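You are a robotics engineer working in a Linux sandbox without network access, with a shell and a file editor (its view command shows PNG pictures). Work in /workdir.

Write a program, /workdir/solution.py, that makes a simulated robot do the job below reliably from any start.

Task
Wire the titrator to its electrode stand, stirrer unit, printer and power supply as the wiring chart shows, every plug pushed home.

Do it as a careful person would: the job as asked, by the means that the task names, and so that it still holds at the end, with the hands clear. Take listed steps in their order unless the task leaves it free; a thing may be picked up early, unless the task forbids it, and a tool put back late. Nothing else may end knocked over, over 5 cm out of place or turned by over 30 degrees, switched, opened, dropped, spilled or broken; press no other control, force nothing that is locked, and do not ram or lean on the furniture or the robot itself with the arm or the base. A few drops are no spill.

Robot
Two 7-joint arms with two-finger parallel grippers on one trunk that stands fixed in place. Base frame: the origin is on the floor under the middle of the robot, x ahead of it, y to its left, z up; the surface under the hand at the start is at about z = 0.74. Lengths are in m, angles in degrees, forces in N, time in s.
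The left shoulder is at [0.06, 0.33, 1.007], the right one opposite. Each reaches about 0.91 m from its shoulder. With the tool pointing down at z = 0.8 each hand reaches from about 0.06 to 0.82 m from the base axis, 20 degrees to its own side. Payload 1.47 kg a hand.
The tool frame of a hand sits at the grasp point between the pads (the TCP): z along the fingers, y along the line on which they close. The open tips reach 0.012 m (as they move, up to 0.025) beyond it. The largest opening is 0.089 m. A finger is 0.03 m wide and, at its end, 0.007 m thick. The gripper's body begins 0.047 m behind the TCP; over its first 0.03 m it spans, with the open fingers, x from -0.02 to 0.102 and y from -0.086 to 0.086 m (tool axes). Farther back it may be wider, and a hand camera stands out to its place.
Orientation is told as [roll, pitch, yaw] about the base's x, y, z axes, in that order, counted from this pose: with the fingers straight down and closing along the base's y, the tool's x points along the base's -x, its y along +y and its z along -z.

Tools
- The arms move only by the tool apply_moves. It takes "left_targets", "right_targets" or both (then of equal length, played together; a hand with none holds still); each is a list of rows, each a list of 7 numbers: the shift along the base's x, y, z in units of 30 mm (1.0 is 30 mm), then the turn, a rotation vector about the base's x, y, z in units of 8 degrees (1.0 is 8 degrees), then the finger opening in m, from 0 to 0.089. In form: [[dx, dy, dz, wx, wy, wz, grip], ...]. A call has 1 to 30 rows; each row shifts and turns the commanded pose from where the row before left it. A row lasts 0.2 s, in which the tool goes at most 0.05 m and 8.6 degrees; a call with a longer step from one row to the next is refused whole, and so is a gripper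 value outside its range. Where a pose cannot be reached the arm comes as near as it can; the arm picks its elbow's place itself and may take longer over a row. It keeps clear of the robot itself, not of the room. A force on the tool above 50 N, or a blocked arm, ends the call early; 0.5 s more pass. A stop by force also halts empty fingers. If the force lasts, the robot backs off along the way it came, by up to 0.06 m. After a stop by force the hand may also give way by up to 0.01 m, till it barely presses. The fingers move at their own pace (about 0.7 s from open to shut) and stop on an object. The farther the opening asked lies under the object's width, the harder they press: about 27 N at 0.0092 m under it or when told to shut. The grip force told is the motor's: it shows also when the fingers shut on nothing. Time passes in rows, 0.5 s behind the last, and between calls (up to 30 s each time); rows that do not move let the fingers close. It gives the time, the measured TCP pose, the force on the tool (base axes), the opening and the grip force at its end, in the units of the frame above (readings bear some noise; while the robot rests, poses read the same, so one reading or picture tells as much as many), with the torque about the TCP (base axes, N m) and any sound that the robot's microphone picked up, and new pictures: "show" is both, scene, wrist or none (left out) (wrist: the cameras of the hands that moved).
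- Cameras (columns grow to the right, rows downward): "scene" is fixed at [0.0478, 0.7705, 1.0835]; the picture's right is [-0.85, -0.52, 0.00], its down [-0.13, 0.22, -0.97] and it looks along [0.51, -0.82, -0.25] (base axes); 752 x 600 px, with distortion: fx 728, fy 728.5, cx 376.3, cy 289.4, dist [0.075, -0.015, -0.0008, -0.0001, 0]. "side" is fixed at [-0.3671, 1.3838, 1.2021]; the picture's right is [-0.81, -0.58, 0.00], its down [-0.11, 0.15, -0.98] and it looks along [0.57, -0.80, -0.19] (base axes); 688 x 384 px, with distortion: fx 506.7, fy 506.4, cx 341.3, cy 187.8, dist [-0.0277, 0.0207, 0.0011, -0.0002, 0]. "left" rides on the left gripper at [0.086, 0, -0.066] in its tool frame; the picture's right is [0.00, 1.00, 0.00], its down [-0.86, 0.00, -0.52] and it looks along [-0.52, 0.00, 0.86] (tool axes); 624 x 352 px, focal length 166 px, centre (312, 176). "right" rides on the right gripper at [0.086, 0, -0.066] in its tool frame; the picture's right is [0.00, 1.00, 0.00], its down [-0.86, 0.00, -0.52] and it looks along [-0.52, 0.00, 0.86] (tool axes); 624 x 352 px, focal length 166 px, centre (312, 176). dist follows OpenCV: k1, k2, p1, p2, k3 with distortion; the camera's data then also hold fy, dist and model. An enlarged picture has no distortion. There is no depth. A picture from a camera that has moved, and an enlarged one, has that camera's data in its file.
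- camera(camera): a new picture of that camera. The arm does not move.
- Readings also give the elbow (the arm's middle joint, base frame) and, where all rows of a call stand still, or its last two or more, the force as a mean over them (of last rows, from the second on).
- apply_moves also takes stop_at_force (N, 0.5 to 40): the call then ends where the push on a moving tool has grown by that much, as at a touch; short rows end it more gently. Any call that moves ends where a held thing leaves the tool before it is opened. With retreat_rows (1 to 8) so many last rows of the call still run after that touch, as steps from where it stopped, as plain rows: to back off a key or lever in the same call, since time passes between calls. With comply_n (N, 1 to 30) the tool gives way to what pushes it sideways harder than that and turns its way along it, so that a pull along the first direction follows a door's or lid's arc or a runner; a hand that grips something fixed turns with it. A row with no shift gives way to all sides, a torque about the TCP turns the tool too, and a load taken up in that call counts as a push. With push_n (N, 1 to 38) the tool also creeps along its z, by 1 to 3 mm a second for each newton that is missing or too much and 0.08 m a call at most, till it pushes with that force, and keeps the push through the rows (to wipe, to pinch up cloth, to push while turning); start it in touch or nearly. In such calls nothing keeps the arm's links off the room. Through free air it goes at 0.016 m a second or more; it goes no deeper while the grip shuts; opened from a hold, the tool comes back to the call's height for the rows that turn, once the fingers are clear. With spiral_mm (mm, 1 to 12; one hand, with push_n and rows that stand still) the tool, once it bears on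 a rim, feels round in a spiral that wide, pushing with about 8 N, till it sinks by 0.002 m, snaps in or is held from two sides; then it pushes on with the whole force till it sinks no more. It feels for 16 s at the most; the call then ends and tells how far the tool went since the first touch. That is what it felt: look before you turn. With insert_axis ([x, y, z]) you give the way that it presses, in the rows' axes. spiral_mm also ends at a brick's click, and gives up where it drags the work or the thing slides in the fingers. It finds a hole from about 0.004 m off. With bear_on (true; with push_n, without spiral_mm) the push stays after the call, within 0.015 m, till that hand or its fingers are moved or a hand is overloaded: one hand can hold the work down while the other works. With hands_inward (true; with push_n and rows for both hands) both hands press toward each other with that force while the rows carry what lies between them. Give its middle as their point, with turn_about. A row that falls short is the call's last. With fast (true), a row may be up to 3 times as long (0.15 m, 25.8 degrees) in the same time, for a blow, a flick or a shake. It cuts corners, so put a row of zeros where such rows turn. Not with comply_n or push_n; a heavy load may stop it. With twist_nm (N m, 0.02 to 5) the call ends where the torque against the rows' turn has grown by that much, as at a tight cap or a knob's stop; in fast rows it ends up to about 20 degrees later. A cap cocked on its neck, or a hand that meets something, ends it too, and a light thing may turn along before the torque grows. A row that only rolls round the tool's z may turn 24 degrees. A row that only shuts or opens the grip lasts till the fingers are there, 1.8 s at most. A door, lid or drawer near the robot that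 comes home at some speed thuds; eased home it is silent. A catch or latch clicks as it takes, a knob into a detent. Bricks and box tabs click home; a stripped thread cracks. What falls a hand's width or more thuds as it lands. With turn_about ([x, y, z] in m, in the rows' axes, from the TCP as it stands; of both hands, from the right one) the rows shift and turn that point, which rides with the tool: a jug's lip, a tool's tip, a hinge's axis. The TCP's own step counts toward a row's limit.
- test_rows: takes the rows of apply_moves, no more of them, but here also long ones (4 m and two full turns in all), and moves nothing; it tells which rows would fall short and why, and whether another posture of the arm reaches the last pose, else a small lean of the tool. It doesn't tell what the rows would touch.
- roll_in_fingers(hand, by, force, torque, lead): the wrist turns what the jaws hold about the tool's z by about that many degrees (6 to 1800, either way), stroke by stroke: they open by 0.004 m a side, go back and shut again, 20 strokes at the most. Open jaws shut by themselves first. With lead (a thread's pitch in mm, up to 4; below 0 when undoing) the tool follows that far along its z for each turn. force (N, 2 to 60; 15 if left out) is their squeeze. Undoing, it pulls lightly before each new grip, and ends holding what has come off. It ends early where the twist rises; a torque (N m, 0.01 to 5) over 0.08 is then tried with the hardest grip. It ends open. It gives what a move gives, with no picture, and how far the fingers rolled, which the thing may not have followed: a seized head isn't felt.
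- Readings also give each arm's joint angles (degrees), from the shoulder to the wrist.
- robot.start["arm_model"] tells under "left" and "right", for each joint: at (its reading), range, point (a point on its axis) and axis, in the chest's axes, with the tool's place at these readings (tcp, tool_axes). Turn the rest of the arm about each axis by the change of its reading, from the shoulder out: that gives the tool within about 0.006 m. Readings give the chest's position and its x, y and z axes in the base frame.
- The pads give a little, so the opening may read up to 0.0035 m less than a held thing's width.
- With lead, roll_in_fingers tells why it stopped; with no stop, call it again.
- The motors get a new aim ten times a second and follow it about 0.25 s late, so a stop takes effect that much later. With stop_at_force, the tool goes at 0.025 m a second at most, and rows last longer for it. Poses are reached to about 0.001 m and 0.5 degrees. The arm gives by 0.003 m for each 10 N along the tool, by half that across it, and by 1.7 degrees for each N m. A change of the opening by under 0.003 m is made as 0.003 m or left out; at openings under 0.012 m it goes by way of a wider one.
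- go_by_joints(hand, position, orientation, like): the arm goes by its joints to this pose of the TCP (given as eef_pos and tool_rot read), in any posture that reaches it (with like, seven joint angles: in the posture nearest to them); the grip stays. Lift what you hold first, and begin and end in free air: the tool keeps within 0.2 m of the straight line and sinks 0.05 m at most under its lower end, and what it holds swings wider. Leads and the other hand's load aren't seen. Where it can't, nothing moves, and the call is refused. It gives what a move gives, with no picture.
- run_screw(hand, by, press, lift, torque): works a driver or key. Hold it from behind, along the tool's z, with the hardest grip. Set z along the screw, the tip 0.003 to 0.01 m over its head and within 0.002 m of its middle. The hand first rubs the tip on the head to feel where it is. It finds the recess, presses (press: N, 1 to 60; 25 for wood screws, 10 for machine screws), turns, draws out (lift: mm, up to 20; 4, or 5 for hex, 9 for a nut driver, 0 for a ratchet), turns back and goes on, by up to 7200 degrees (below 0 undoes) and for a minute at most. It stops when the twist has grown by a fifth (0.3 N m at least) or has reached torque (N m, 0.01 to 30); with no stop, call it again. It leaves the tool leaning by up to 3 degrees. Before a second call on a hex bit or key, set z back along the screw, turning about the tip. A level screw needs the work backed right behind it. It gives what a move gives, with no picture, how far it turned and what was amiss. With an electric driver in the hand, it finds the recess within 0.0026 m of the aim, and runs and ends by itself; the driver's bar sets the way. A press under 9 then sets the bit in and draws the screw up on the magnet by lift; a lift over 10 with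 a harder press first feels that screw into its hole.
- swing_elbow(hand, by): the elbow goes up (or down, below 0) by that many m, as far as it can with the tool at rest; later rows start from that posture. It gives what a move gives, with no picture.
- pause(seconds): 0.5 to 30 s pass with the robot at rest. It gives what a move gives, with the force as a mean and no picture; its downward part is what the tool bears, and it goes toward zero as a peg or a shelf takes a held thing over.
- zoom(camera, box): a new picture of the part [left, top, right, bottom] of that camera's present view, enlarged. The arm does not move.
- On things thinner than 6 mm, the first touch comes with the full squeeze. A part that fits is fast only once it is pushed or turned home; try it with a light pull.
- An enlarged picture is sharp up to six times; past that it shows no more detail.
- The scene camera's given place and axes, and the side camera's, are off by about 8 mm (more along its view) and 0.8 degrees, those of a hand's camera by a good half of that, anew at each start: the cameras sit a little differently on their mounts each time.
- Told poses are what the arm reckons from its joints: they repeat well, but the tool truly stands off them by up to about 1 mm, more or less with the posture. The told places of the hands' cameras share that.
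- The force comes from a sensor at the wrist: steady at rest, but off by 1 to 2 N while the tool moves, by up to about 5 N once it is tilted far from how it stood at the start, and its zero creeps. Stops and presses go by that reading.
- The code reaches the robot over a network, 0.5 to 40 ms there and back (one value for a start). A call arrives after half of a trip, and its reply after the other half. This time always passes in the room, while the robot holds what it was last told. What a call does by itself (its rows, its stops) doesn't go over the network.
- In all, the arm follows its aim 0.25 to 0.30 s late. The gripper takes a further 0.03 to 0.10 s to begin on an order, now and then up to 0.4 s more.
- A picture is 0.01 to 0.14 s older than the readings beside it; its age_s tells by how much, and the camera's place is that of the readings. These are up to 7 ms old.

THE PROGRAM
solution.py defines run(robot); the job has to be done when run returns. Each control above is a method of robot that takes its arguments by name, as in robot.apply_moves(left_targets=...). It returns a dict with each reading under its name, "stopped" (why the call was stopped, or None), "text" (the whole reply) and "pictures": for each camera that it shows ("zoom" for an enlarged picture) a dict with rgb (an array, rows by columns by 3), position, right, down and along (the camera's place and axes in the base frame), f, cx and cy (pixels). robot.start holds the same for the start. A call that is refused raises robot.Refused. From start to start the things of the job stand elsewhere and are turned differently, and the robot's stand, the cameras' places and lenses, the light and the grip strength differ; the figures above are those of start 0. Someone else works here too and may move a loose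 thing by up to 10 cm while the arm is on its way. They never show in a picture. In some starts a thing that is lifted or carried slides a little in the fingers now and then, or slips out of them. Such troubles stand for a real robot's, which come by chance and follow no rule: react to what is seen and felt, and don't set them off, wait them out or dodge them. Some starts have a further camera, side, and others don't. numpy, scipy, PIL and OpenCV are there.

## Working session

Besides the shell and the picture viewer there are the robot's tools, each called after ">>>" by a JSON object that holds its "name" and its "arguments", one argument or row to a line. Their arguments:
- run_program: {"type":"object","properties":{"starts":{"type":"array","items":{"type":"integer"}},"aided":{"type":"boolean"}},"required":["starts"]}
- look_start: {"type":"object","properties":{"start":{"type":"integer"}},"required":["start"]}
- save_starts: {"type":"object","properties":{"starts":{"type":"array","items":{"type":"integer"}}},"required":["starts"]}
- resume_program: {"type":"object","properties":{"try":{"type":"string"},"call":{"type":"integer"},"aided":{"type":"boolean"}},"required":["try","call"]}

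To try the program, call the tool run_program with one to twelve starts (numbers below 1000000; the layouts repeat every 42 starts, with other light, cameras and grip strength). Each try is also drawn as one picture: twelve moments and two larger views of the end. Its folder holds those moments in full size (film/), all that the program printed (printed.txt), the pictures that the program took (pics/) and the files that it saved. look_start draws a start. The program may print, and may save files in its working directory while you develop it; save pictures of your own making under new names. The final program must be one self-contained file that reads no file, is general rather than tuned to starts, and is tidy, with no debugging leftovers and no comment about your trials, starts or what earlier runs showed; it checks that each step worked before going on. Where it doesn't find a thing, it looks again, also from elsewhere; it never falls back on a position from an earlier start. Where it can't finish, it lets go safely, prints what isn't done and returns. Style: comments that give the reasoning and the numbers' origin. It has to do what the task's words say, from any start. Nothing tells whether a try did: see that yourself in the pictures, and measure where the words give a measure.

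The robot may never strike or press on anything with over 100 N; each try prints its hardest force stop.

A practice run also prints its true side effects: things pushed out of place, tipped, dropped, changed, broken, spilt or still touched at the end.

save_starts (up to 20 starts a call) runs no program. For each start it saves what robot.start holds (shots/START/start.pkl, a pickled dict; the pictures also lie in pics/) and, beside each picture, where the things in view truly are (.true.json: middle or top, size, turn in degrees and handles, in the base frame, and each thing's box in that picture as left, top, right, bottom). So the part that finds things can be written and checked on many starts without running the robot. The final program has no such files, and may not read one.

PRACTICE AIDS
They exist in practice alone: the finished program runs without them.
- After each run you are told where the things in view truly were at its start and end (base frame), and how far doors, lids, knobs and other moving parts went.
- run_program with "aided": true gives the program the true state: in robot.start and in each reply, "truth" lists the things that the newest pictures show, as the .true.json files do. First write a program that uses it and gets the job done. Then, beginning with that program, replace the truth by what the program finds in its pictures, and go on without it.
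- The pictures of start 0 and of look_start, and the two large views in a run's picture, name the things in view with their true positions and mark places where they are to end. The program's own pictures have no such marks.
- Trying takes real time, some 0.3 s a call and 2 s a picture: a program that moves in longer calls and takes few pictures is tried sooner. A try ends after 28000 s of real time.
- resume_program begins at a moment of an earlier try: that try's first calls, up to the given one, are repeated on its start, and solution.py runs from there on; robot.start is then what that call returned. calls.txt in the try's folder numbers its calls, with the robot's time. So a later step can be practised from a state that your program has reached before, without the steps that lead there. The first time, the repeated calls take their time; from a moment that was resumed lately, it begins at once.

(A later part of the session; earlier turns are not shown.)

View /workdir/v/m1.png

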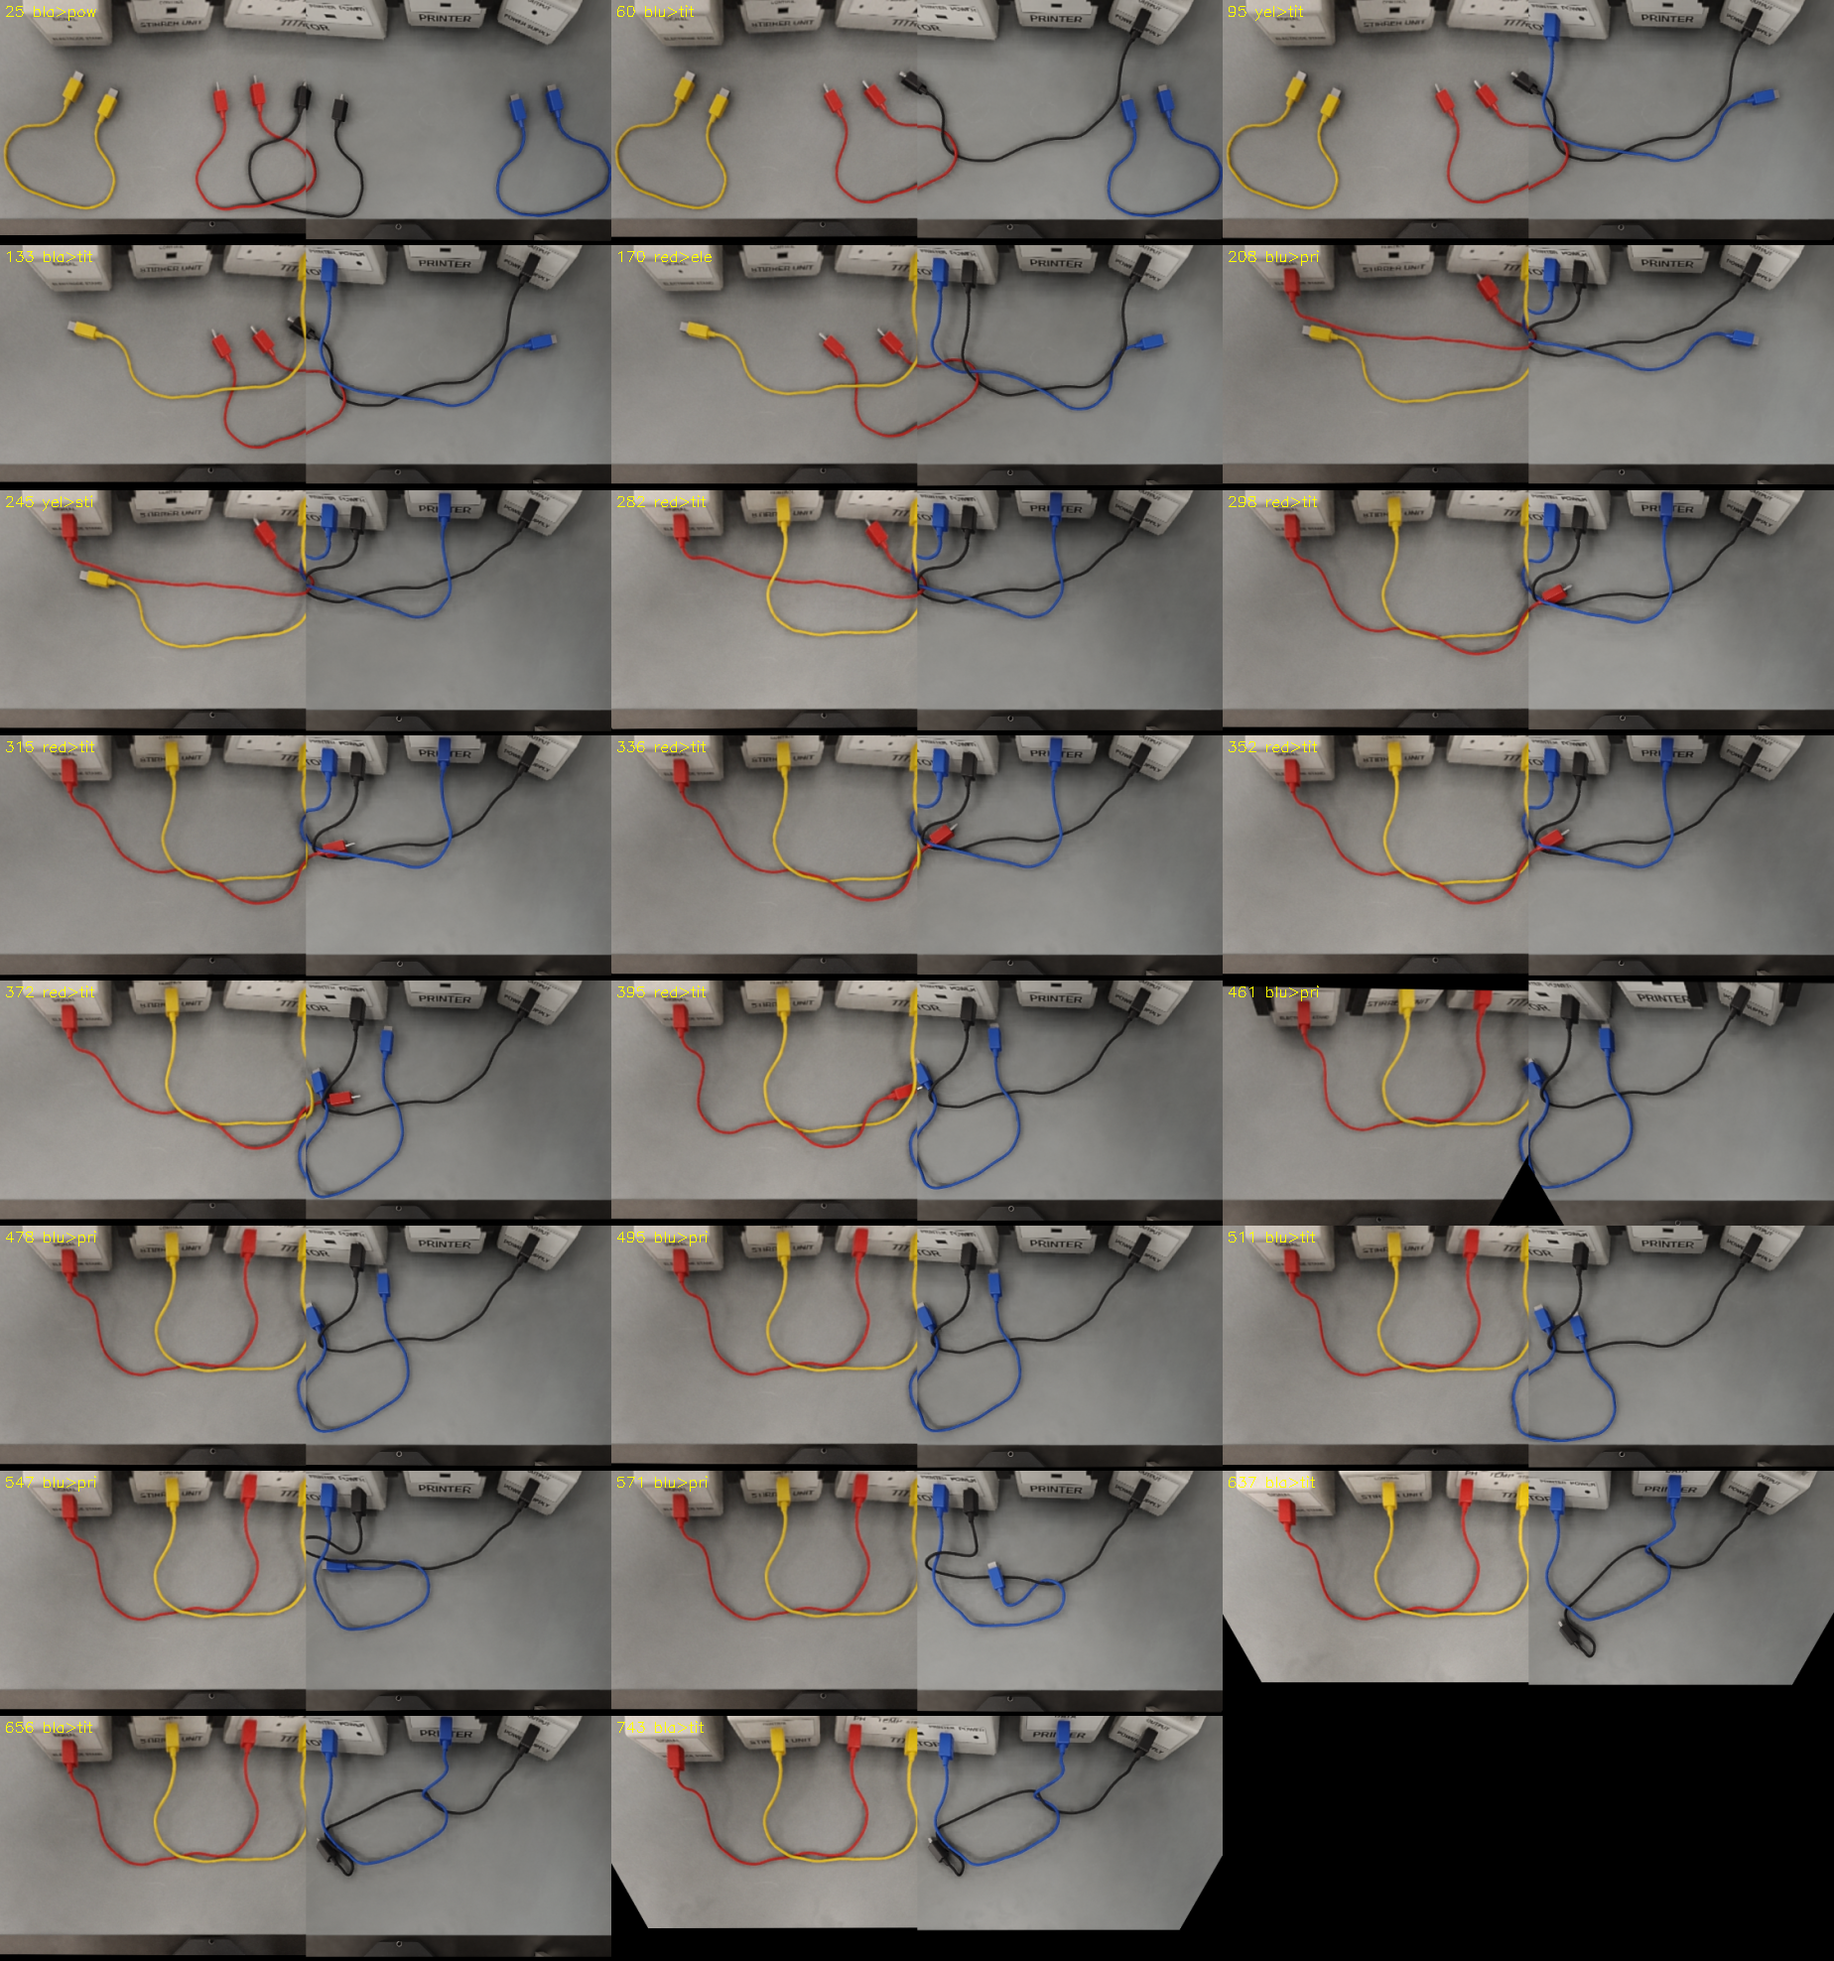

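```bash
cd /workdir && ls && wc -l dev/p1_vision.py dev/p2_hand.py dev/p3_job.py && cat dev/p1_vision.py
```

```text
build.sh
dev
mont.py
pics
runs
shots
show.py
solution.py
start0
tab.py
v
  731 dev/p1_vision.py
  142 dev/p2_hand.py
  628 dev/p3_job.py
 1501 total
"""Wire the titrator to its electrode stand, stirrer unit, printer and power supply."""
import itertools
from collections import Counter, namedtuple
from functools import lru_cache

import cv2
import numpy as np
from scipy.ndimage import gaussian_filter1d
from scipy.spatial.transform import Rotation

MM = 0.001
UP = np.array([0.0, 0.0, 1.0])
BENCH = 0.74

# ---------------------------------------------------------------- the equipment
# Sizes are in mm, measured in enlarged pictures of the things themselves.

# The wiring chart: each lead's unit, and its port on the titrator.
CHART = {
    "red": ("electrode stand", "PH"),
    "yellow": ("stirrer unit", "STIRRER"),
    "blue": ("printer", "PRINTER"),
    "black": ("power supply", "POWER"),
}

# A port has the colour of the plugs that fit it, and its name printed above it
# (letters so wide and high). A unit's name is printed below its ports.
Port = namedtuple("Port", "name fits letters")
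Unit = namedtuple("Unit", "width height letters ports")
UNITS = {
    "electrode stand": Unit(90, 70, (67, 5), [Port("SIGNAL", "red", (28, 5.4))]),
    "stirrer unit": Unit(110, 78, (85, 8.3), [Port("CONTROL", "yellow", (30, 4.4))]),
    "titrator": Unit(240, 100, (82, 10.5), [
        Port("PH", "red", (13.5, 6.7)), Port("TEMP", "red", (28.5, 6.7)),
        Port("STIRRER", "yellow", (31, 4.4)), Port("PC", "blue", (14, 6.7)),
        Port("PRINTER", "blue", (31.5, 4.6)), Port("POWER", "black", (31, 5.5))]),
    "printer": Unit(110, 95, (71, 11), [Port("DATA", "blue", (26, 6.9))]),
    "power supply": Unit(90, 78, (68, 6.1), [Port("OUTPUT", "black", (29, 4.8))]),
}
UNIT_DEPTH = 140
PORT_HEIGHT = 46
PORT_PITCH = 36.7

# A plug's metal tip: its length, then its half width and half height or its
# radius; the same for its hole, which is some 0.5 mm wider all round.
Tip = namedtuple("Tip", "length section hole")
TIPS = {
    "red": Tip(12, (1.75,), (2.1,)),
    "yellow": Tip(11, (5.85, 4.0), (6.37, 4.42)),
    "blue": Tip(7, (6.0, 2.25), (6.5, 2.76)),
    "black": Tip(8, (2.75,), (3.16,)),
}
BODY = np.array([15.0, 8.0, 6.5])  # half length, width and height of any plug's body
BODY_ROUNDING = 2.6
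SLEEVE = (10.0, 4.3, 2.9)  # behind the body: length, radius at the body and at the cord
CORD_STEP = 0.01  # m between the points by which a cord is followed


# ---------------------------------------------------------------- geometry

class Pose:
    """A frame: its origin p and its axes, the columns of R."""

    def __init__(self, p=(0, 0, 0), R=np.eye(3)):
        self.p, self.R = np.array(p, float), np.array(R, float)

    def __call__(self, points):
        return np.asarray(points, float) @ self.R.T + self.p

    def __matmul__(self, other):
        return Pose(self(other.p), self.R @ other.R)

    def inverse(self):
        return Pose(-self.R.T @ self.p, self.R.T)

    def moved(self, shift=(0, 0, 0), turn=(0, 0, 0)):
        """Shifted (m) and turned (rotation vector, degrees) in its own axes."""
        return self @ Pose(shift, rotation(turn))

    def raised(self, by):
        return Pose(self.p + by * UP, self.R)

    @property
    def heading(self):
        return np.degrees(np.arctan2(self.R[1, 0], self.R[0, 0]))


def rotation(vector):
    return cv2.Rodrigues(np.radians(np.array(vector, float)))[0]


def level(position, heading):
    return Pose(position, rotation([0, 0, heading]))


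def length(vectors):
    return np.linalg.norm(vectors, axis=-1)


# The tool's axes when it points straight down. A "hand" pose is the tool's pose
# with these taken out: x ahead, y to the left, z up, as for plugs and faces.
TOOL_DOWN = Pose(R=np.diag([-1.0, 1.0, -1.0]))
# The camera on the hand (axes: right, down, along), from the robot's description.
CAMERA = TOOL_DOWN @ Pose([0.0864, 0, -0.066], [[0, -0.856, -0.517], [1, 0, 0], [0, -0.517, 0.856]])
PICTURE = np.array([624, 352])
FOCAL = 166.2


# ---------------------------------------------------------------- pictures

class View:
    """A hand camera's picture. `mount` is the camera's true pose on the hand."""

    def __init__(self, picture, mount, opening):
        axes = np.array([picture[k] for k in ("right", "down", "along")], float).T
        told = Pose(picture["position"], Rotation.from_matrix(axes).as_matrix())
        self.hand = told @ CAMERA.inverse()
        self.camera = self.hand @ mount
        self.opening = opening
        self.f = picture["f"]
        self.centre = np.array([picture["cx"], picture["cy"]]) - 0.5  # pixel middles
        self.rgb = np.asarray(picture["rgb"], np.float32)
        self.grey = cv2.cvtColor(self.rgb, cv2.COLOR_RGB2GRAY)

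    def project(self, points):
        q = (points - self.camera.p) @ self.camera.R
        return self.centre + self.f * q[..., :2] / np.maximum(q[..., 2:], MM)

    def on_plane(self, pixels, height):
        """Where the pixels' rays meet the level plane at that height."""
        q = (np.asarray(pixels, float) - self.centre) / self.f
        rays = np.concatenate([q, np.ones_like(q[..., :1])], -1) @ self.camera.R.T
        return self.camera.p + rays * (height - self.camera.p[2]) / np.minimum(rays[..., 2:], -1e-3)

    def pixels_per_mm(self, point):
        return self.f * MM / max((point - self.camera.p) @ self.camera.R[:, 2], 0.02)

    def covered_by(self, *clouds):
        """The mask of the convex things that have these corner points."""
        mask = np.zeros(self.grey.shape, np.uint8)
        for cloud in clouds:
            if np.all((cloud - self.camera.p) @ self.camera.R[:, 2] > 0.005):
                cv2.fillConvexPoly(mask, cv2.convexHull(self.project(cloud).round().astype(np.int32)), 1)
        return mask

    def own_hand(self):
        """The mask of the fingers, their links and the gripper's body."""
        w = self.opening / MM / 2
        tip = -13.5 if w > 30 else -26
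        boxes = [box_corners((-40, 20), (-90, 90), (47, 60))]
        for side in (-1, 1):
            boxes.append(box_corners((-16, 17), side * np.array([w - 2, w + 8]), (tip, tip + 45)))
            boxes.append(box_corners((-10, 17), side * np.array([w, w + 14.5]), (tip + 7, tip + 45)))
            boxes.append(np.vstack([box_corners((-19, 19), side * np.array([w + 1, w + 22]), (tip + 36, tip + 50)),
                                    box_corners((-19, 19), side * np.array([10, 70]), (55, 60))]))
        return self.covered_by(*map(self.hand, boxes))


def finger_pads(opening):
    half = opening / MM / 2
    return [box_corners((-13, 12), side * np.array([half - 1, half + 7]), (-24, 10)) for side in (-1, 1)]


def box_corners(xs, ys, zs):
    return np.array([[x, y, z] for x in xs for y in ys for z in zs]) * MM


def sample(image, pixels, outside=None):
    pixels = np.asarray(pixels, np.float32)
    border = cv2.BORDER_REPLICATE if outside is None else cv2.BORDER_CONSTANT
    return cv2.remap(image, pixels[..., 0], pixels[..., 1], cv2.INTER_LINEAR,
                     borderMode=border, borderValue=outside or 0)


def normals_of(tangents):
    """Unit normals, outward for an outline that runs counter-clockwise in pixel numbers."""
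    return np.stack([tangents[:, 1], -tangents[:, 0]], 1) / np.maximum(length(tangents), 1e-9)[:, None]


def find_edges(image, pixels, normals, reach, kind):
    """Looks `reach` pixels along each normal for the strongest edge of a kind.

    The kinds are "rise" (brighter along the normal), "step" (either way) and
    "line" (thin and dark). Gives the edges' offsets and their contrasts.
    """
    steps = np.arange(-np.ceil(reach) - 4, np.ceil(reach) + 4.1, 0.5)
    across = pixels[:, None] + steps[:, None] * normals[:, None]
    tangents = normals[:, None, ::-1] * [1, -1]
    profile = np.mean([sample(image, across + k * tangents) for k in range(-2, 3)], 0)
    # The factors turn a Gaussian derivative (sigma of 1 pixel) into about the contrast.
    if kind == "line":
        # A step curves the profile as well, but leaves its two sides unequal.
        uneven = np.abs(np.roll(profile, 5, 1) - np.roll(profile, -5, 1))
        response = 12 * gaussian_filter1d(profile, 2, order=2) - 0.6 * uneven
    else:
        response = 6 * gaussian_filter1d(profile, 2, order=1)
        response = np.abs(response) if kind == "step" else response
    best = response[:, 8:-8].argmax(1) + 8
    before, peak, after = (response[np.arange(len(best)), best + k] for k in (-1, 0, 1))
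    offsets = steps[best] + 0.25 * (before - after) / np.minimum(before - 2 * peak + after, -1e-6)
    inside = np.all((pixels > 4) & (pixels < np.array(image.shape[::-1]) - 5), 1)
    return offsets, np.where(inside & (peak >= before) & (peak >= after), peak, 0)


# Model points with their places and normals in the picture, how far off the
# picture's edge lies along the normal, and whether there is one.
Edges = namedtuple("Edges", "points pixels normals offsets found")


def match_edges(image, points, pixels, normals, reach, kind, least):
    if len(points) == 0:
        return Edges(points, pixels, normals, np.zeros(0), np.zeros(0, bool))
    offsets, contrast = find_edges(image, pixels, normals, reach, kind)
    return Edges(points, pixels, normals, np.where(contrast > least, offsets, 0), contrast > least)


def joined(parts):
    return Edges(*(np.concatenate(column) for column in zip(*parts)))


def fit_edges(project, match, spread, reaches, start=None):
    """Fits a model's parameters to a picture's edges, looking ever less far for them.

    project(x, points) gives pixels, match(x, reach) gives Edges; `spread` is how
    far each parameter is expected to be off zero. Gives the parameters and the
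    share of the model's points that have an edge within a pixel of them.
    """
    spread = np.array(spread, float)
    x = np.zeros(len(spread)) if start is None else np.array(start, float)
    for reach in reaches:
        edges = match(x, reach)
        if edges.found.sum() < 6:
            return x, 0.0
        points, pixels, normals, offsets = (column[edges.found] for column in edges[:4])
        target = pixels + normals * offsets[:, None]

        def misfit(y):
            return ((project(y, points) - target) * normals).sum(1)

        here = misfit(x)
        slopes = np.stack([(misfit(x + 0.01 * step) - here) / 0.01 for step in np.diag(spread)], 1)
        for scale in np.geomspace(max(reach / 2, 0.6), 0.6, 6):
            # Neighbouring points share their errors, so each counts as good to 1 pixel.
            error = misfit(x)
            weighted = slopes.T / (1 + (error / scale) ** 2)
            x = x - spread * np.linalg.solve(weighted @ slopes + np.eye(len(x)), weighted @ error + x / spread)
    return x, np.sum(np.abs(misfit(x)) < 1) / len(edges.found)


def along_lines(lines):
    """Points (m) on lines given as (from, to, number of points) in mm, and their directions."""
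    points = np.vstack([np.linspace(a, b, n) for a, b, n in lines]) * MM
    directions = np.vstack([np.tile(np.subtract(b, a) / length(np.subtract(b, a)), (n, 1)) for a, b, n in lines])
    return points, directions


def projected(view, pose, points, directions):
    pixels = view.project(pose(points))
    return pixels, normals_of(view.project(pose(points + 0.1 * MM * directions)) - pixels)


# ---------------------------------------------------------------- the camera's mount

def finger_outline(opening):
    """The straight pieces of the fingers' outline as the camera sees it, in the hand's frame.

    They hold for the widest opening and for one of 30 mm. The figures were
    fitted to pictures whose cameras were calibrated on the units' faces.
    """
    wide = opening > 0.06
    w, z = (opening / MM / 2 - 1.1, -11.7) if wide else (opening / MM / 2, -23.9)
    lines = [((-13.8, w + 6.2, z + 13), (-13.8, w + 6.2, z + 6), 6),  # back of the finger
             ((-13.2, w + 5.3, z + 1.8), (-13.2, w + 2.8, z + 1.8), 4),  # its end
             ((-9, w - 0.44, z + 1.3), (9, w - 0.44, z + 1.3), 10),  # lower edge of the pad
             ((15.6, w - 0.44, z + 7), (15.6, w - 0.44, z + 25), 12)]  # its far edge
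    if not wide:
        lines += [((-8, w + 10.8, z + 8.9), (-8, w + 8, z + 8.9), 4),  # the rib outside
                  ((-6.2, w + 12.87, z + 22), (-6.2, w + 12.87, z + 13), 6)]
    points, directions = along_lines(lines)
    return np.vstack([points, points * [1, -1, 1]]), np.vstack([-directions, directions * [1, -1, 1]])


def calibrate(views):
    """The camera's true pose on the hand, from pictures of the fingers, and how well it fits."""
    outlines = [finger_outline(view.opening) for view in views]
    # The camera may sit 10 mm and more off its told place: try all shifts first.
    shifts = np.stack(np.meshgrid(*[np.arange(-24, 25, 1.5) * MM] * 3), -1).reshape(-1, 3)
    score = 0
    for view, (points, directions) in zip(views, outlines):
        normals = projected(view, view.hand, points, directions)[1] * 1.2 * view.pixels_per_mm(view.hand.p)
        pixels = view.project(view.hand(points) - (shifts @ view.camera.R.T)[:, None])
        image = cv2.GaussianBlur(np.log(view.grey + 10), (0, 0), 1.5)
        score = score + np.concatenate([  # in two halves: cv2.remap takes 32767 rows at most
            np.clip(sample(image, half + normals) - sample(image, half - normals), -0.6, 0.6).mean(1)
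            for half in np.array_split(pixels, 2)])

    def seen_from(x, view):
        return view.camera @ CAMERA.moved(x[:3], x[3:]).inverse()

    def project(x, tagged):
        return np.vstack([view.project(seen_from(x, view)(tagged[tagged[:, 3] == i, :3]))
                          for i, view in enumerate(views)])

    def match(x, reach):
        return joined([
            match_edges(view.grey, np.c_[points, np.full(len(points), i)],
                        *projected(view, seen_from(x, view), points, directions), reach, "rise", 12)
            for i, (view, (points, directions)) in enumerate(zip(views, outlines))])

    x, quality = fit_edges(project, match, [6 * MM] * 3 + [0.5] * 3, (8, 5, 3, 2),
                           start=[*shifts[score.argmax()], 0, 0, 0])
    return CAMERA.moved(x[:3], x[3:]), quality


# ---------------------------------------------------------------- the units' faces
# A face's pose lies in the middle of its row of ports, with x into the unit.

def port_offsets(name):
    """How far left of the face's middle each port lies (mm)."""
    count = len(UNITS[name].ports)
    return ((count - 1) / 2 - np.arange(count)) * PORT_PITCH


def port_pose(name, face, index):
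    return face.moved([0, port_offsets(name)[index] * MM, 0])


def label_frame(name):
    """The thin frame printed round the ports: half width, lower and upper side (mm)."""
    return (0.45 * UNITS[name].width - 2.8, *((-12.83, 19.9) if name == "titrator" else (-13.87, 17.98)))


FACE_CELL = 1.25  # mm in a pixel of a face's drawing
< truncated lines 351-465 >
....

    The guess may be `off_mm` wrong; `hidden` lists the corner points of things in the
    way. A `known` face was fitted just before, in a picture that showed more of it.
    """
    frame = along_lines(rectangle(0, *label_frame(name), 2.5))
    holes = hole_outlines(name)
    blocked = in_the_way(view, guess.p) | view.covered_by(*hidden)
    blocked = cv2.dilate(blocked, np.ones((5, 5))).astype(np.float32)
    blocked[[0, -1]] = blocked[:, [0, -1]] = 1
    image = np.log(view.grey + 10)
    upright = level([*guess.p[:2], BENCH + PORT_HEIGHT * MM], guess.heading)

    def project(x, points):
        return view.project(upright.moved(x[:3], x[3:])(points))

    def match(x, reach):
        parts = []
        for (points, directions), kind, least in ((frame, "line", 0.025), (holes, "rise", 0.25)):
            pixels, normals = projected(view, upright.moved(x[:3], x[3:]), points, directions)
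            free = sample(blocked, pixels[None])[0] < 0.1
            parts.append(match_edges(image, points[free], pixels[free], normals[free], reach, kind, least))
        return joined(parts)

    # The unit stands level on the bench: only the arm's own errors tilt or lift it.
    spread = [1 * MM, 3 * MM, 0.7 * MM, 0.2, 0.2, 0.5] if known else [0.01, 0.01, 1.5 * MM, 0.25, 0.25, 5]
    reaches = np.geomspace(max(off_mm * view.pixels_per_mm(guess.p), 2), 2, 4)
    x, quality = fit_edges(project, match, spread, reaches, start=[0, 0, guess.p[2] - upright.p[2], 0, 0, 0])
    return upright.moved(x[:3], x[3:]), quality


# ---------------------------------------------------------------- the plugs
# A plug's pose lies in the middle of its body, with x toward the tip.

def ring(x, radius):
    angles = np.arange(24) * np.pi / 12
    return np.c_[np.full(24, x), radius * np.cos(angles), radius * np.sin(angles)] * MM


def plug_parts(colour):
    """Points whose convex hulls are a plug's body, sleeve and tip."""
    ball = np.vstack([ring(np.sin(a), np.cos(a)) for a in np.radians(np.arange(-90, 91, 30))])
    inner = BODY - BODY_ROUNDING
    body = BODY_ROUNDING * ball + np.where(ball < 0, -inner, inner) * MM
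    body = np.vstack([body * signs for signs in ([1, 1, 1], [-1, -1, -1])])
    sleeve = np.vstack([ring(-BODY[0], SLEEVE[1]), ring(-BODY[0] - SLEEVE[0], SLEEVE[2])])
    tip = TIPS[colour]
    end = BODY[0] + tip.length
    if len(tip.section) == 2:
        metal = box_corners((BODY[0], end), tip.section[0] * np.array([-1, 1]), tip.section[1] * np.array([-1, 1]))
    else:
        radius = tip.section[0]
        metal = np.vstack([ring(BODY[0], radius), ring(end, radius)])
    return body, sleeve, metal


PARTS = {colour: plug_parts(colour) for colour in CHART}


def paint(view, colour):
    """An image that is dark on a lead of that colour and about even on all that is grey."""
    r, g, b = np.moveaxis(view.rgb, 2, 0)
    if colour == "black":
        return view.rgb.max(2)
    return {"red": (g + b) / 2 - r, "yellow": b - (r + g) / 2, "blue": (r + g) / 2 - b}[colour]


def colour_masks(view):
    """For each lead's colour, how surely each pixel has it (0 to 1)."""
    rgb = cv2.GaussianBlur(view.rgb, (0, 0), 0.6)
    free = view.own_hand() == 0
    # Bench and housings are grey and fill most of any picture: they give the colour cast.
    grey = np.median(rgb[free][::7], 0) + 1
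    r, g, b = np.moveaxis(rgb * grey.mean() / grey, 2, 0)
    bright = np.maximum(np.maximum(r, g), b)
    size = 2 * int(20 * min(view.pixels_per_mm(view.on_plane(PICTURE / 2, BENCH)), 6)) + 1  # wider than a plug
    around = cv2.morphologyEx(cv2.GaussianBlur(bright, (0, 0), 2), cv2.MORPH_CLOSE, np.ones((size, size)))

    def ramp(value, low, high):
        return np.clip((value - low) / (high - low), 0, 1)

    masks = {"red": ramp((r - np.maximum(g, b)) / (bright + 10), 0.25, 0.4),
             "yellow": ramp((np.minimum(r, g) - b) / (bright + 10), 0.2, 0.35),
             "blue": ramp((b - np.maximum(r, g)) / (bright + 10), 0.12, 0.27)}
    # The black lead has 0.25 to 0.45 of the bench's brightness around it, deep shadow 0.5 and more.
    dark = ramp(bright / np.clip(around, 1, 1.1 * grey.mean()), 0.58, 0.46)
    masks["black"] = dark * (1 - ramp(cv2.dilate(sum(masks.values()), np.ones((3, 3))), 0, 0.5))
    return {colour: (mask * free).astype(np.float32) for colour, mask in masks.items()}


def disc(across):
    return cv2.getStructuringElement(cv2.MORPH_ELLIPSE, (int(across) | 1,) * 2)


def in_the_way(view, point):
    """The mask of the hand and the leads, before a face that lies about at that point."""
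    masks, scale = colour_masks(view), view.pixels_per_mm(point)
    coloured = (masks["red"] + masks["yellow"] + masks["blue"] > 0.9).astype(np.uint8)
    # Print and holes are black too, but the strokes are thinner than a cord and the holes under 20 mm long.
    black = cv2.morphologyEx((masks["black"] > 0.5).astype(np.uint8), cv2.MORPH_OPEN, disc(max(3 * scale, 3)))
    _, labels, boxes, _ = cv2.connectedComponentsWithStats(black)
    black &= (boxes[:, 2:4].max(1) > 20 * scale)[labels]
    return cv2.dilate(cv2.morphologyEx(coloured, cv2.MORPH_OPEN, disc(3)) | black, disc(5)) | view.own_hand()


def outline_of(view, pose, cloud, spacing):
    """Evenly spaced points on a convex part's outline: in the plug's frame, as pixels, their normals."""
    pixels = view.project(pose(cloud))
    order = cv2.convexHull(pixels.astype(np.float32), returnPoints=False)[:, 0]
    order = np.append(order, order[0])
    way = np.concatenate([[0], np.cumsum(length(np.diff(pixels[order], axis=0)))])
    at = np.linspace(0, way[-1], int(np.clip(way[-1] / spacing, 12, 200)), endpoint=False)

    def between(values, at):
        return np.stack([np.interp(at % way[-1], way, column) for column in values[order].T], 1)

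    points = between(cloud, at)
    return points, view.project(pose(points)), normals_of(between(pixels, at + 1) - between(pixels, at - 1))


def fit_plug(view, colour, place, spread, off_mm, start=None):
    """Fits the pose place(x) of a plug to its outline; gives x and the fit's quality."""
    image = paint(view, colour)
    body, sleeve, metal = PARTS[colour]
    # The pads mirror a plug, and are as dark as the black one: no outline shows against them.
    fingers = view.covered_by(*map(view.hand, finger_pads(view.opening)))
    if colour == "black":
        fingers |= view.own_hand()
    # The rounded edges mirror the bench, so the colour ends this many mm inside the outline.
    sheen = 0.3 if colour == "black" else 0.12
    scale = view.pixels_per_mm(place(np.zeros(len(spread))).p)

    def project(x, points):
        return view.project(place(x)(points))

    def match(x, reach):
        pose = place(x)
        from_behind = pose.inverse()(view.camera.p)[0] < BODY[0] * MM
        cord = np.vstack([ring(-BODY[0] - SLEEVE[0] + 0.5, SLEEVE[2] - 0.7), ring(-BODY[0] - SLEEVE[0] - 8, 4)])
        parts = []
        for cloud, others in ((body, [sleeve] if from_behind else [sleeve, metal]), (sleeve, [body, cord])):
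            points, pixels, normals = outline_of(view, pose, cloud, 3)
            blocked = cv2.dilate(view.covered_by(*map(pose, others)), np.ones((5, 5))) | fingers
            free = sample(blocked.astype(np.float32), pixels[None])[0] < 0.5
            edges = match_edges(image, points[free], pixels[free], normals[free], reach, "rise", 8)
            parts.append(edges._replace(offsets=edges.offsets + sheen * scale))
        return joined(parts)

    return fit_edges(project, match, spread, np.geomspace(max(off_mm * scale, 2), 2, 5), start)


def fit_held(view, colour, hold, slack):
    """Refines a plug's pose in the hand; it may have slid by `slack` (m ahead, m up, degrees of pitch).

    Its apparent width is left free, as shade between the fingers narrows it.
    """
    roll = rotation([90 if view.opening < (BODY[1] + BODY[2]) * MM else 0, 0, 0])  # held on its side

    def place(x):
        return view.hand @ hold.moved(x[:3], x[3:6]) @ Pose(R=np.diag([1, 1 + x[6], 1]) @ roll)

    spread = [slack[0], 0.7 * MM, slack[1], 0.3, slack[2], 0.5, 0.05]
    x, quality = fit_plug(view, colour, place, spread, 4)
    if quality < 0.6:  # it may have slid farther than the edges were looked for
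        fits = [fit_plug(view, colour, place, np.multiply(spread, [2, 1, 1, 1, 2, 1, 1]), 4, [ahead, *[0] * 6])
                for ahead in (-0.012, -0.006, 0.006, 0.012)]
        x, quality = max([(x, quality), *fits], key=lambda fit: fit[1])
    return hold.moved(x[:3], x[3:6]), quality


def fit_lying(view, colour, guess, off_mm):
    """Refines the pose of a plug that lies flat on the bench; gives it and the fit's quality."""
    x, quality = fit_plug(view, colour, lambda x: guess.moved(x[:3], [0, 0, x[3]]), [0.005, 0.005, 0.3 * MM, 8], off_mm)
    return level(guess([x[0], x[1], 0]), guess.heading + x[3]), quality


def fit_seated(view, colour, seat):
    """How far a plug stands out of its seat (m), and the fit's quality."""
    spread = [0.02, 0.7 * MM, 0.5 * MM, 1, 1, 1]
    fits = [fit_plug(view, colour, lambda x: seat.moved(x[:3], x[3:]), spread, 2.5, [-out, 0, 0, 0, 0, 0])
            for out in (0, 0.004, 0.008, 0.012)]
    x, quality = max(fits, key=lambda fit: fit[1])
    return -x[0], quality


def bench_map(view, image, corner, shape):
    """The image as seen from above, at the height of a lying plug's axis, a pixel a mm."""
    xs, ys = np.meshgrid(np.arange(shape[0]), np.arange(shape[1]), indexing="ij")
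    points = np.stack([corner[0] + xs * MM, corner[1] + ys * MM, np.full(shape, BENCH + BODY[2] * MM)], -1)
    return sample(image, view.project(points), outside=0)


def match_plug(view, colour, masks, near):
    """Tries all headings of a plug that lies within 10 mm of `near`; gives the best."""
    half, slack = 50, 10
    size = 2 * (half + slack) + 1
    own = bench_map(view, masks[colour], near[:2] - (half + slack) * MM, (size, size))
    other = bench_map(view, sum(m for c, m in masks.items() if c != colour and c != "black"),
                      near[:2] - (half + slack) * MM, (size, size))
    best = (-1, None)
    for heading in range(0, 360, 10):
        pose = level(near, heading)
        shapes = np.zeros((3, 2 * half + 1, 2 * half + 1), np.uint8)
        cord = np.vstack([ring(-BODY[0] - SLEEVE[0], 3), ring(-BODY[0] - SLEEVE[0] - 8, 6)])
        for shape, cloud in zip(shapes, (*PARTS[colour][:2], cord)):
            flat = (view.on_plane(view.project(pose(cloud)), near[2]) - near)[:, 1::-1] / MM + half
            cv2.fillConvexPoly(shape, cv2.convexHull((flat * 8).round().astype(np.int32)), 1, shift=3)
        body, sleeve = shapes[0], shapes[1] & ~shapes[0]
        rim = cv2.dilate(body | sleeve, disc(9)) & ~shapes.max(0)
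        kernel = 0.75 * body / body.sum() + 0.25 * sleeve / max(sleeve.sum(), 1) - rim / rim.sum()
        # Where another lead lies, the picture says nothing for or against.
        scores = cv2.matchTemplate(own + 0.5 * np.clip(other, 0, 1 - own), kernel.astype(np.float32), cv2.TM_CCORR)
        k = np.unravel_index(scores.argmax(), scores.shape)
        if scores[k] > best[0]:
            best = (float(scores[k]), level(near + np.array([k[0] - slack, k[1] - slack, 0]) * MM, heading))
    return best


def find_plugs(view, colour, masks, corner, shape, allowed):
    """The plugs of a colour that lie in a patch of the bench, as (score, pose), best first."""
    flat = bench_map(view, masks[colour], corner, shape)
    # A cord is 4 mm thick and a plug at least 13: only plugs have points 4.5 mm inside.
    depth = cv2.distanceTransform((flat > 0.5).astype(np.uint8), cv2.DIST_L2, 5)
    depth = cv2.GaussianBlur(np.where(depth > 25, 0, depth), (0, 0), 2)
    peaks = np.argwhere((depth == cv2.dilate(depth, np.ones((13, 13)))) & (depth > 3.5))
    peaks = sorted(peaks, key=lambda k: abs(depth[tuple(k)] - 8))
    places = [np.array([*(corner + k * MM), BENCH + BODY[2] * MM]) for k in peaks]
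    tried = [match_plug(view, colour, masks, p) for p in [p for p in places if allowed(p)][:12]]
    found = []
    for score, pose in sorted(tried, key=lambda t: -t[0]):
        if all(length(pose.p - other.p) > 0.015 for _, other in found):
            found.append((score, pose))
    return found


def trace_cord(view, colour, masks, plug, steps):
    """Follows a lying plug's cord in steps of CORD_STEP, under other leads too; gives its points."""
    image = masks[colour] + 0.4 * sum(mask for other, mask in masks.items() if other != colour)
    points, heading = [plug([-(BODY[0] + SLEEVE[0]) * MM, 0, 0])], plug.heading + 180
    bends = np.arange(-40, 41, 4)
    for _ in range(steps):
        angles = np.radians(heading + bends)
        ways = np.c_[np.cos(angles), np.sin(angles), 0 * angles]
        ahead = points[-1] + ways[:, None] * np.linspace(0.3, 1.5, 9)[:, None] * CORD_STEP
        scores = sample(image, view.project(ahead), outside=0).clip(0, 1).mean(1)
        # The cord is stiff: where it crosses itself it goes straight on.
        best = np.argmax(gaussian_filter1d(scores, 1.5) - 0.1 * (bends / 40) ** 2)
        if scores[best] < 0.25:
            break
        points.append(points[-1] + CORD_STEP * ways[best])
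        heading += bends[best]
    return np.array(points)


def leads_along(view, colour, masks, cord):
    """For each point of a cord, the other leads that touch or cross it on the way to the next."""
    met = []
    for here, there in zip(cord, cord[1:]):
        across = np.cross(UP, there - here) * np.linspace(-0.3, 0.3, 7)[:, None]
        pixels = view.project(np.linspace(here, there, 10)[:, None] + across)
        # A cord that crosses squarely covers 0.4 of such a step.
        met.append({other for other, mask in masks.items()
                    if other != colour and sample(mask, pixels, outside=0).mean() > 0.12})
    return met


# What else lies round a plug: a point on the bench for each square mm of it. Cords
# can be pushed aside; what is `solid` (other plugs, loose or seated) cannot.
Clutter = namedtuple("Clutter", "all solid")


def clutter_round(view, colour, masks, plug, cord):
    """The clutter within 0.25 m of a plug that is seen from above, without the given part of its cord."""
    xs, ys = np.meshgrid(*[np.arange(-250, 251)] * 2, indexing="ij")
    points = plug(np.stack([xs, ys, np.ones(xs.shape)], -1) * MM)
    pixels = view.project(points)
    # The dark shadow within 3 mm of the plug and its cord doesn't count either.
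    own = view.covered_by(*map(plug, PARTS[colour]))
    scale = view.pixels_per_mm(plug.p)
    cv2.polylines(own, [view.project(cord).round().astype(np.int32)], False, 1, int(4 * scale))
    own = cv2.dilate(own, disc(6 * scale))
    others = sum(mask * (1 - own) if other in (colour, "black") else mask for other, mask in masks.items())
    flat = (sample(others, pixels, outside=0) > 0.5).astype(np.uint8)
    return Clutter(*(points[cv2.morphologyEx(flat, cv2.MORPH_OPEN, disc(width)) > 0] for width in (3, 11)))
```

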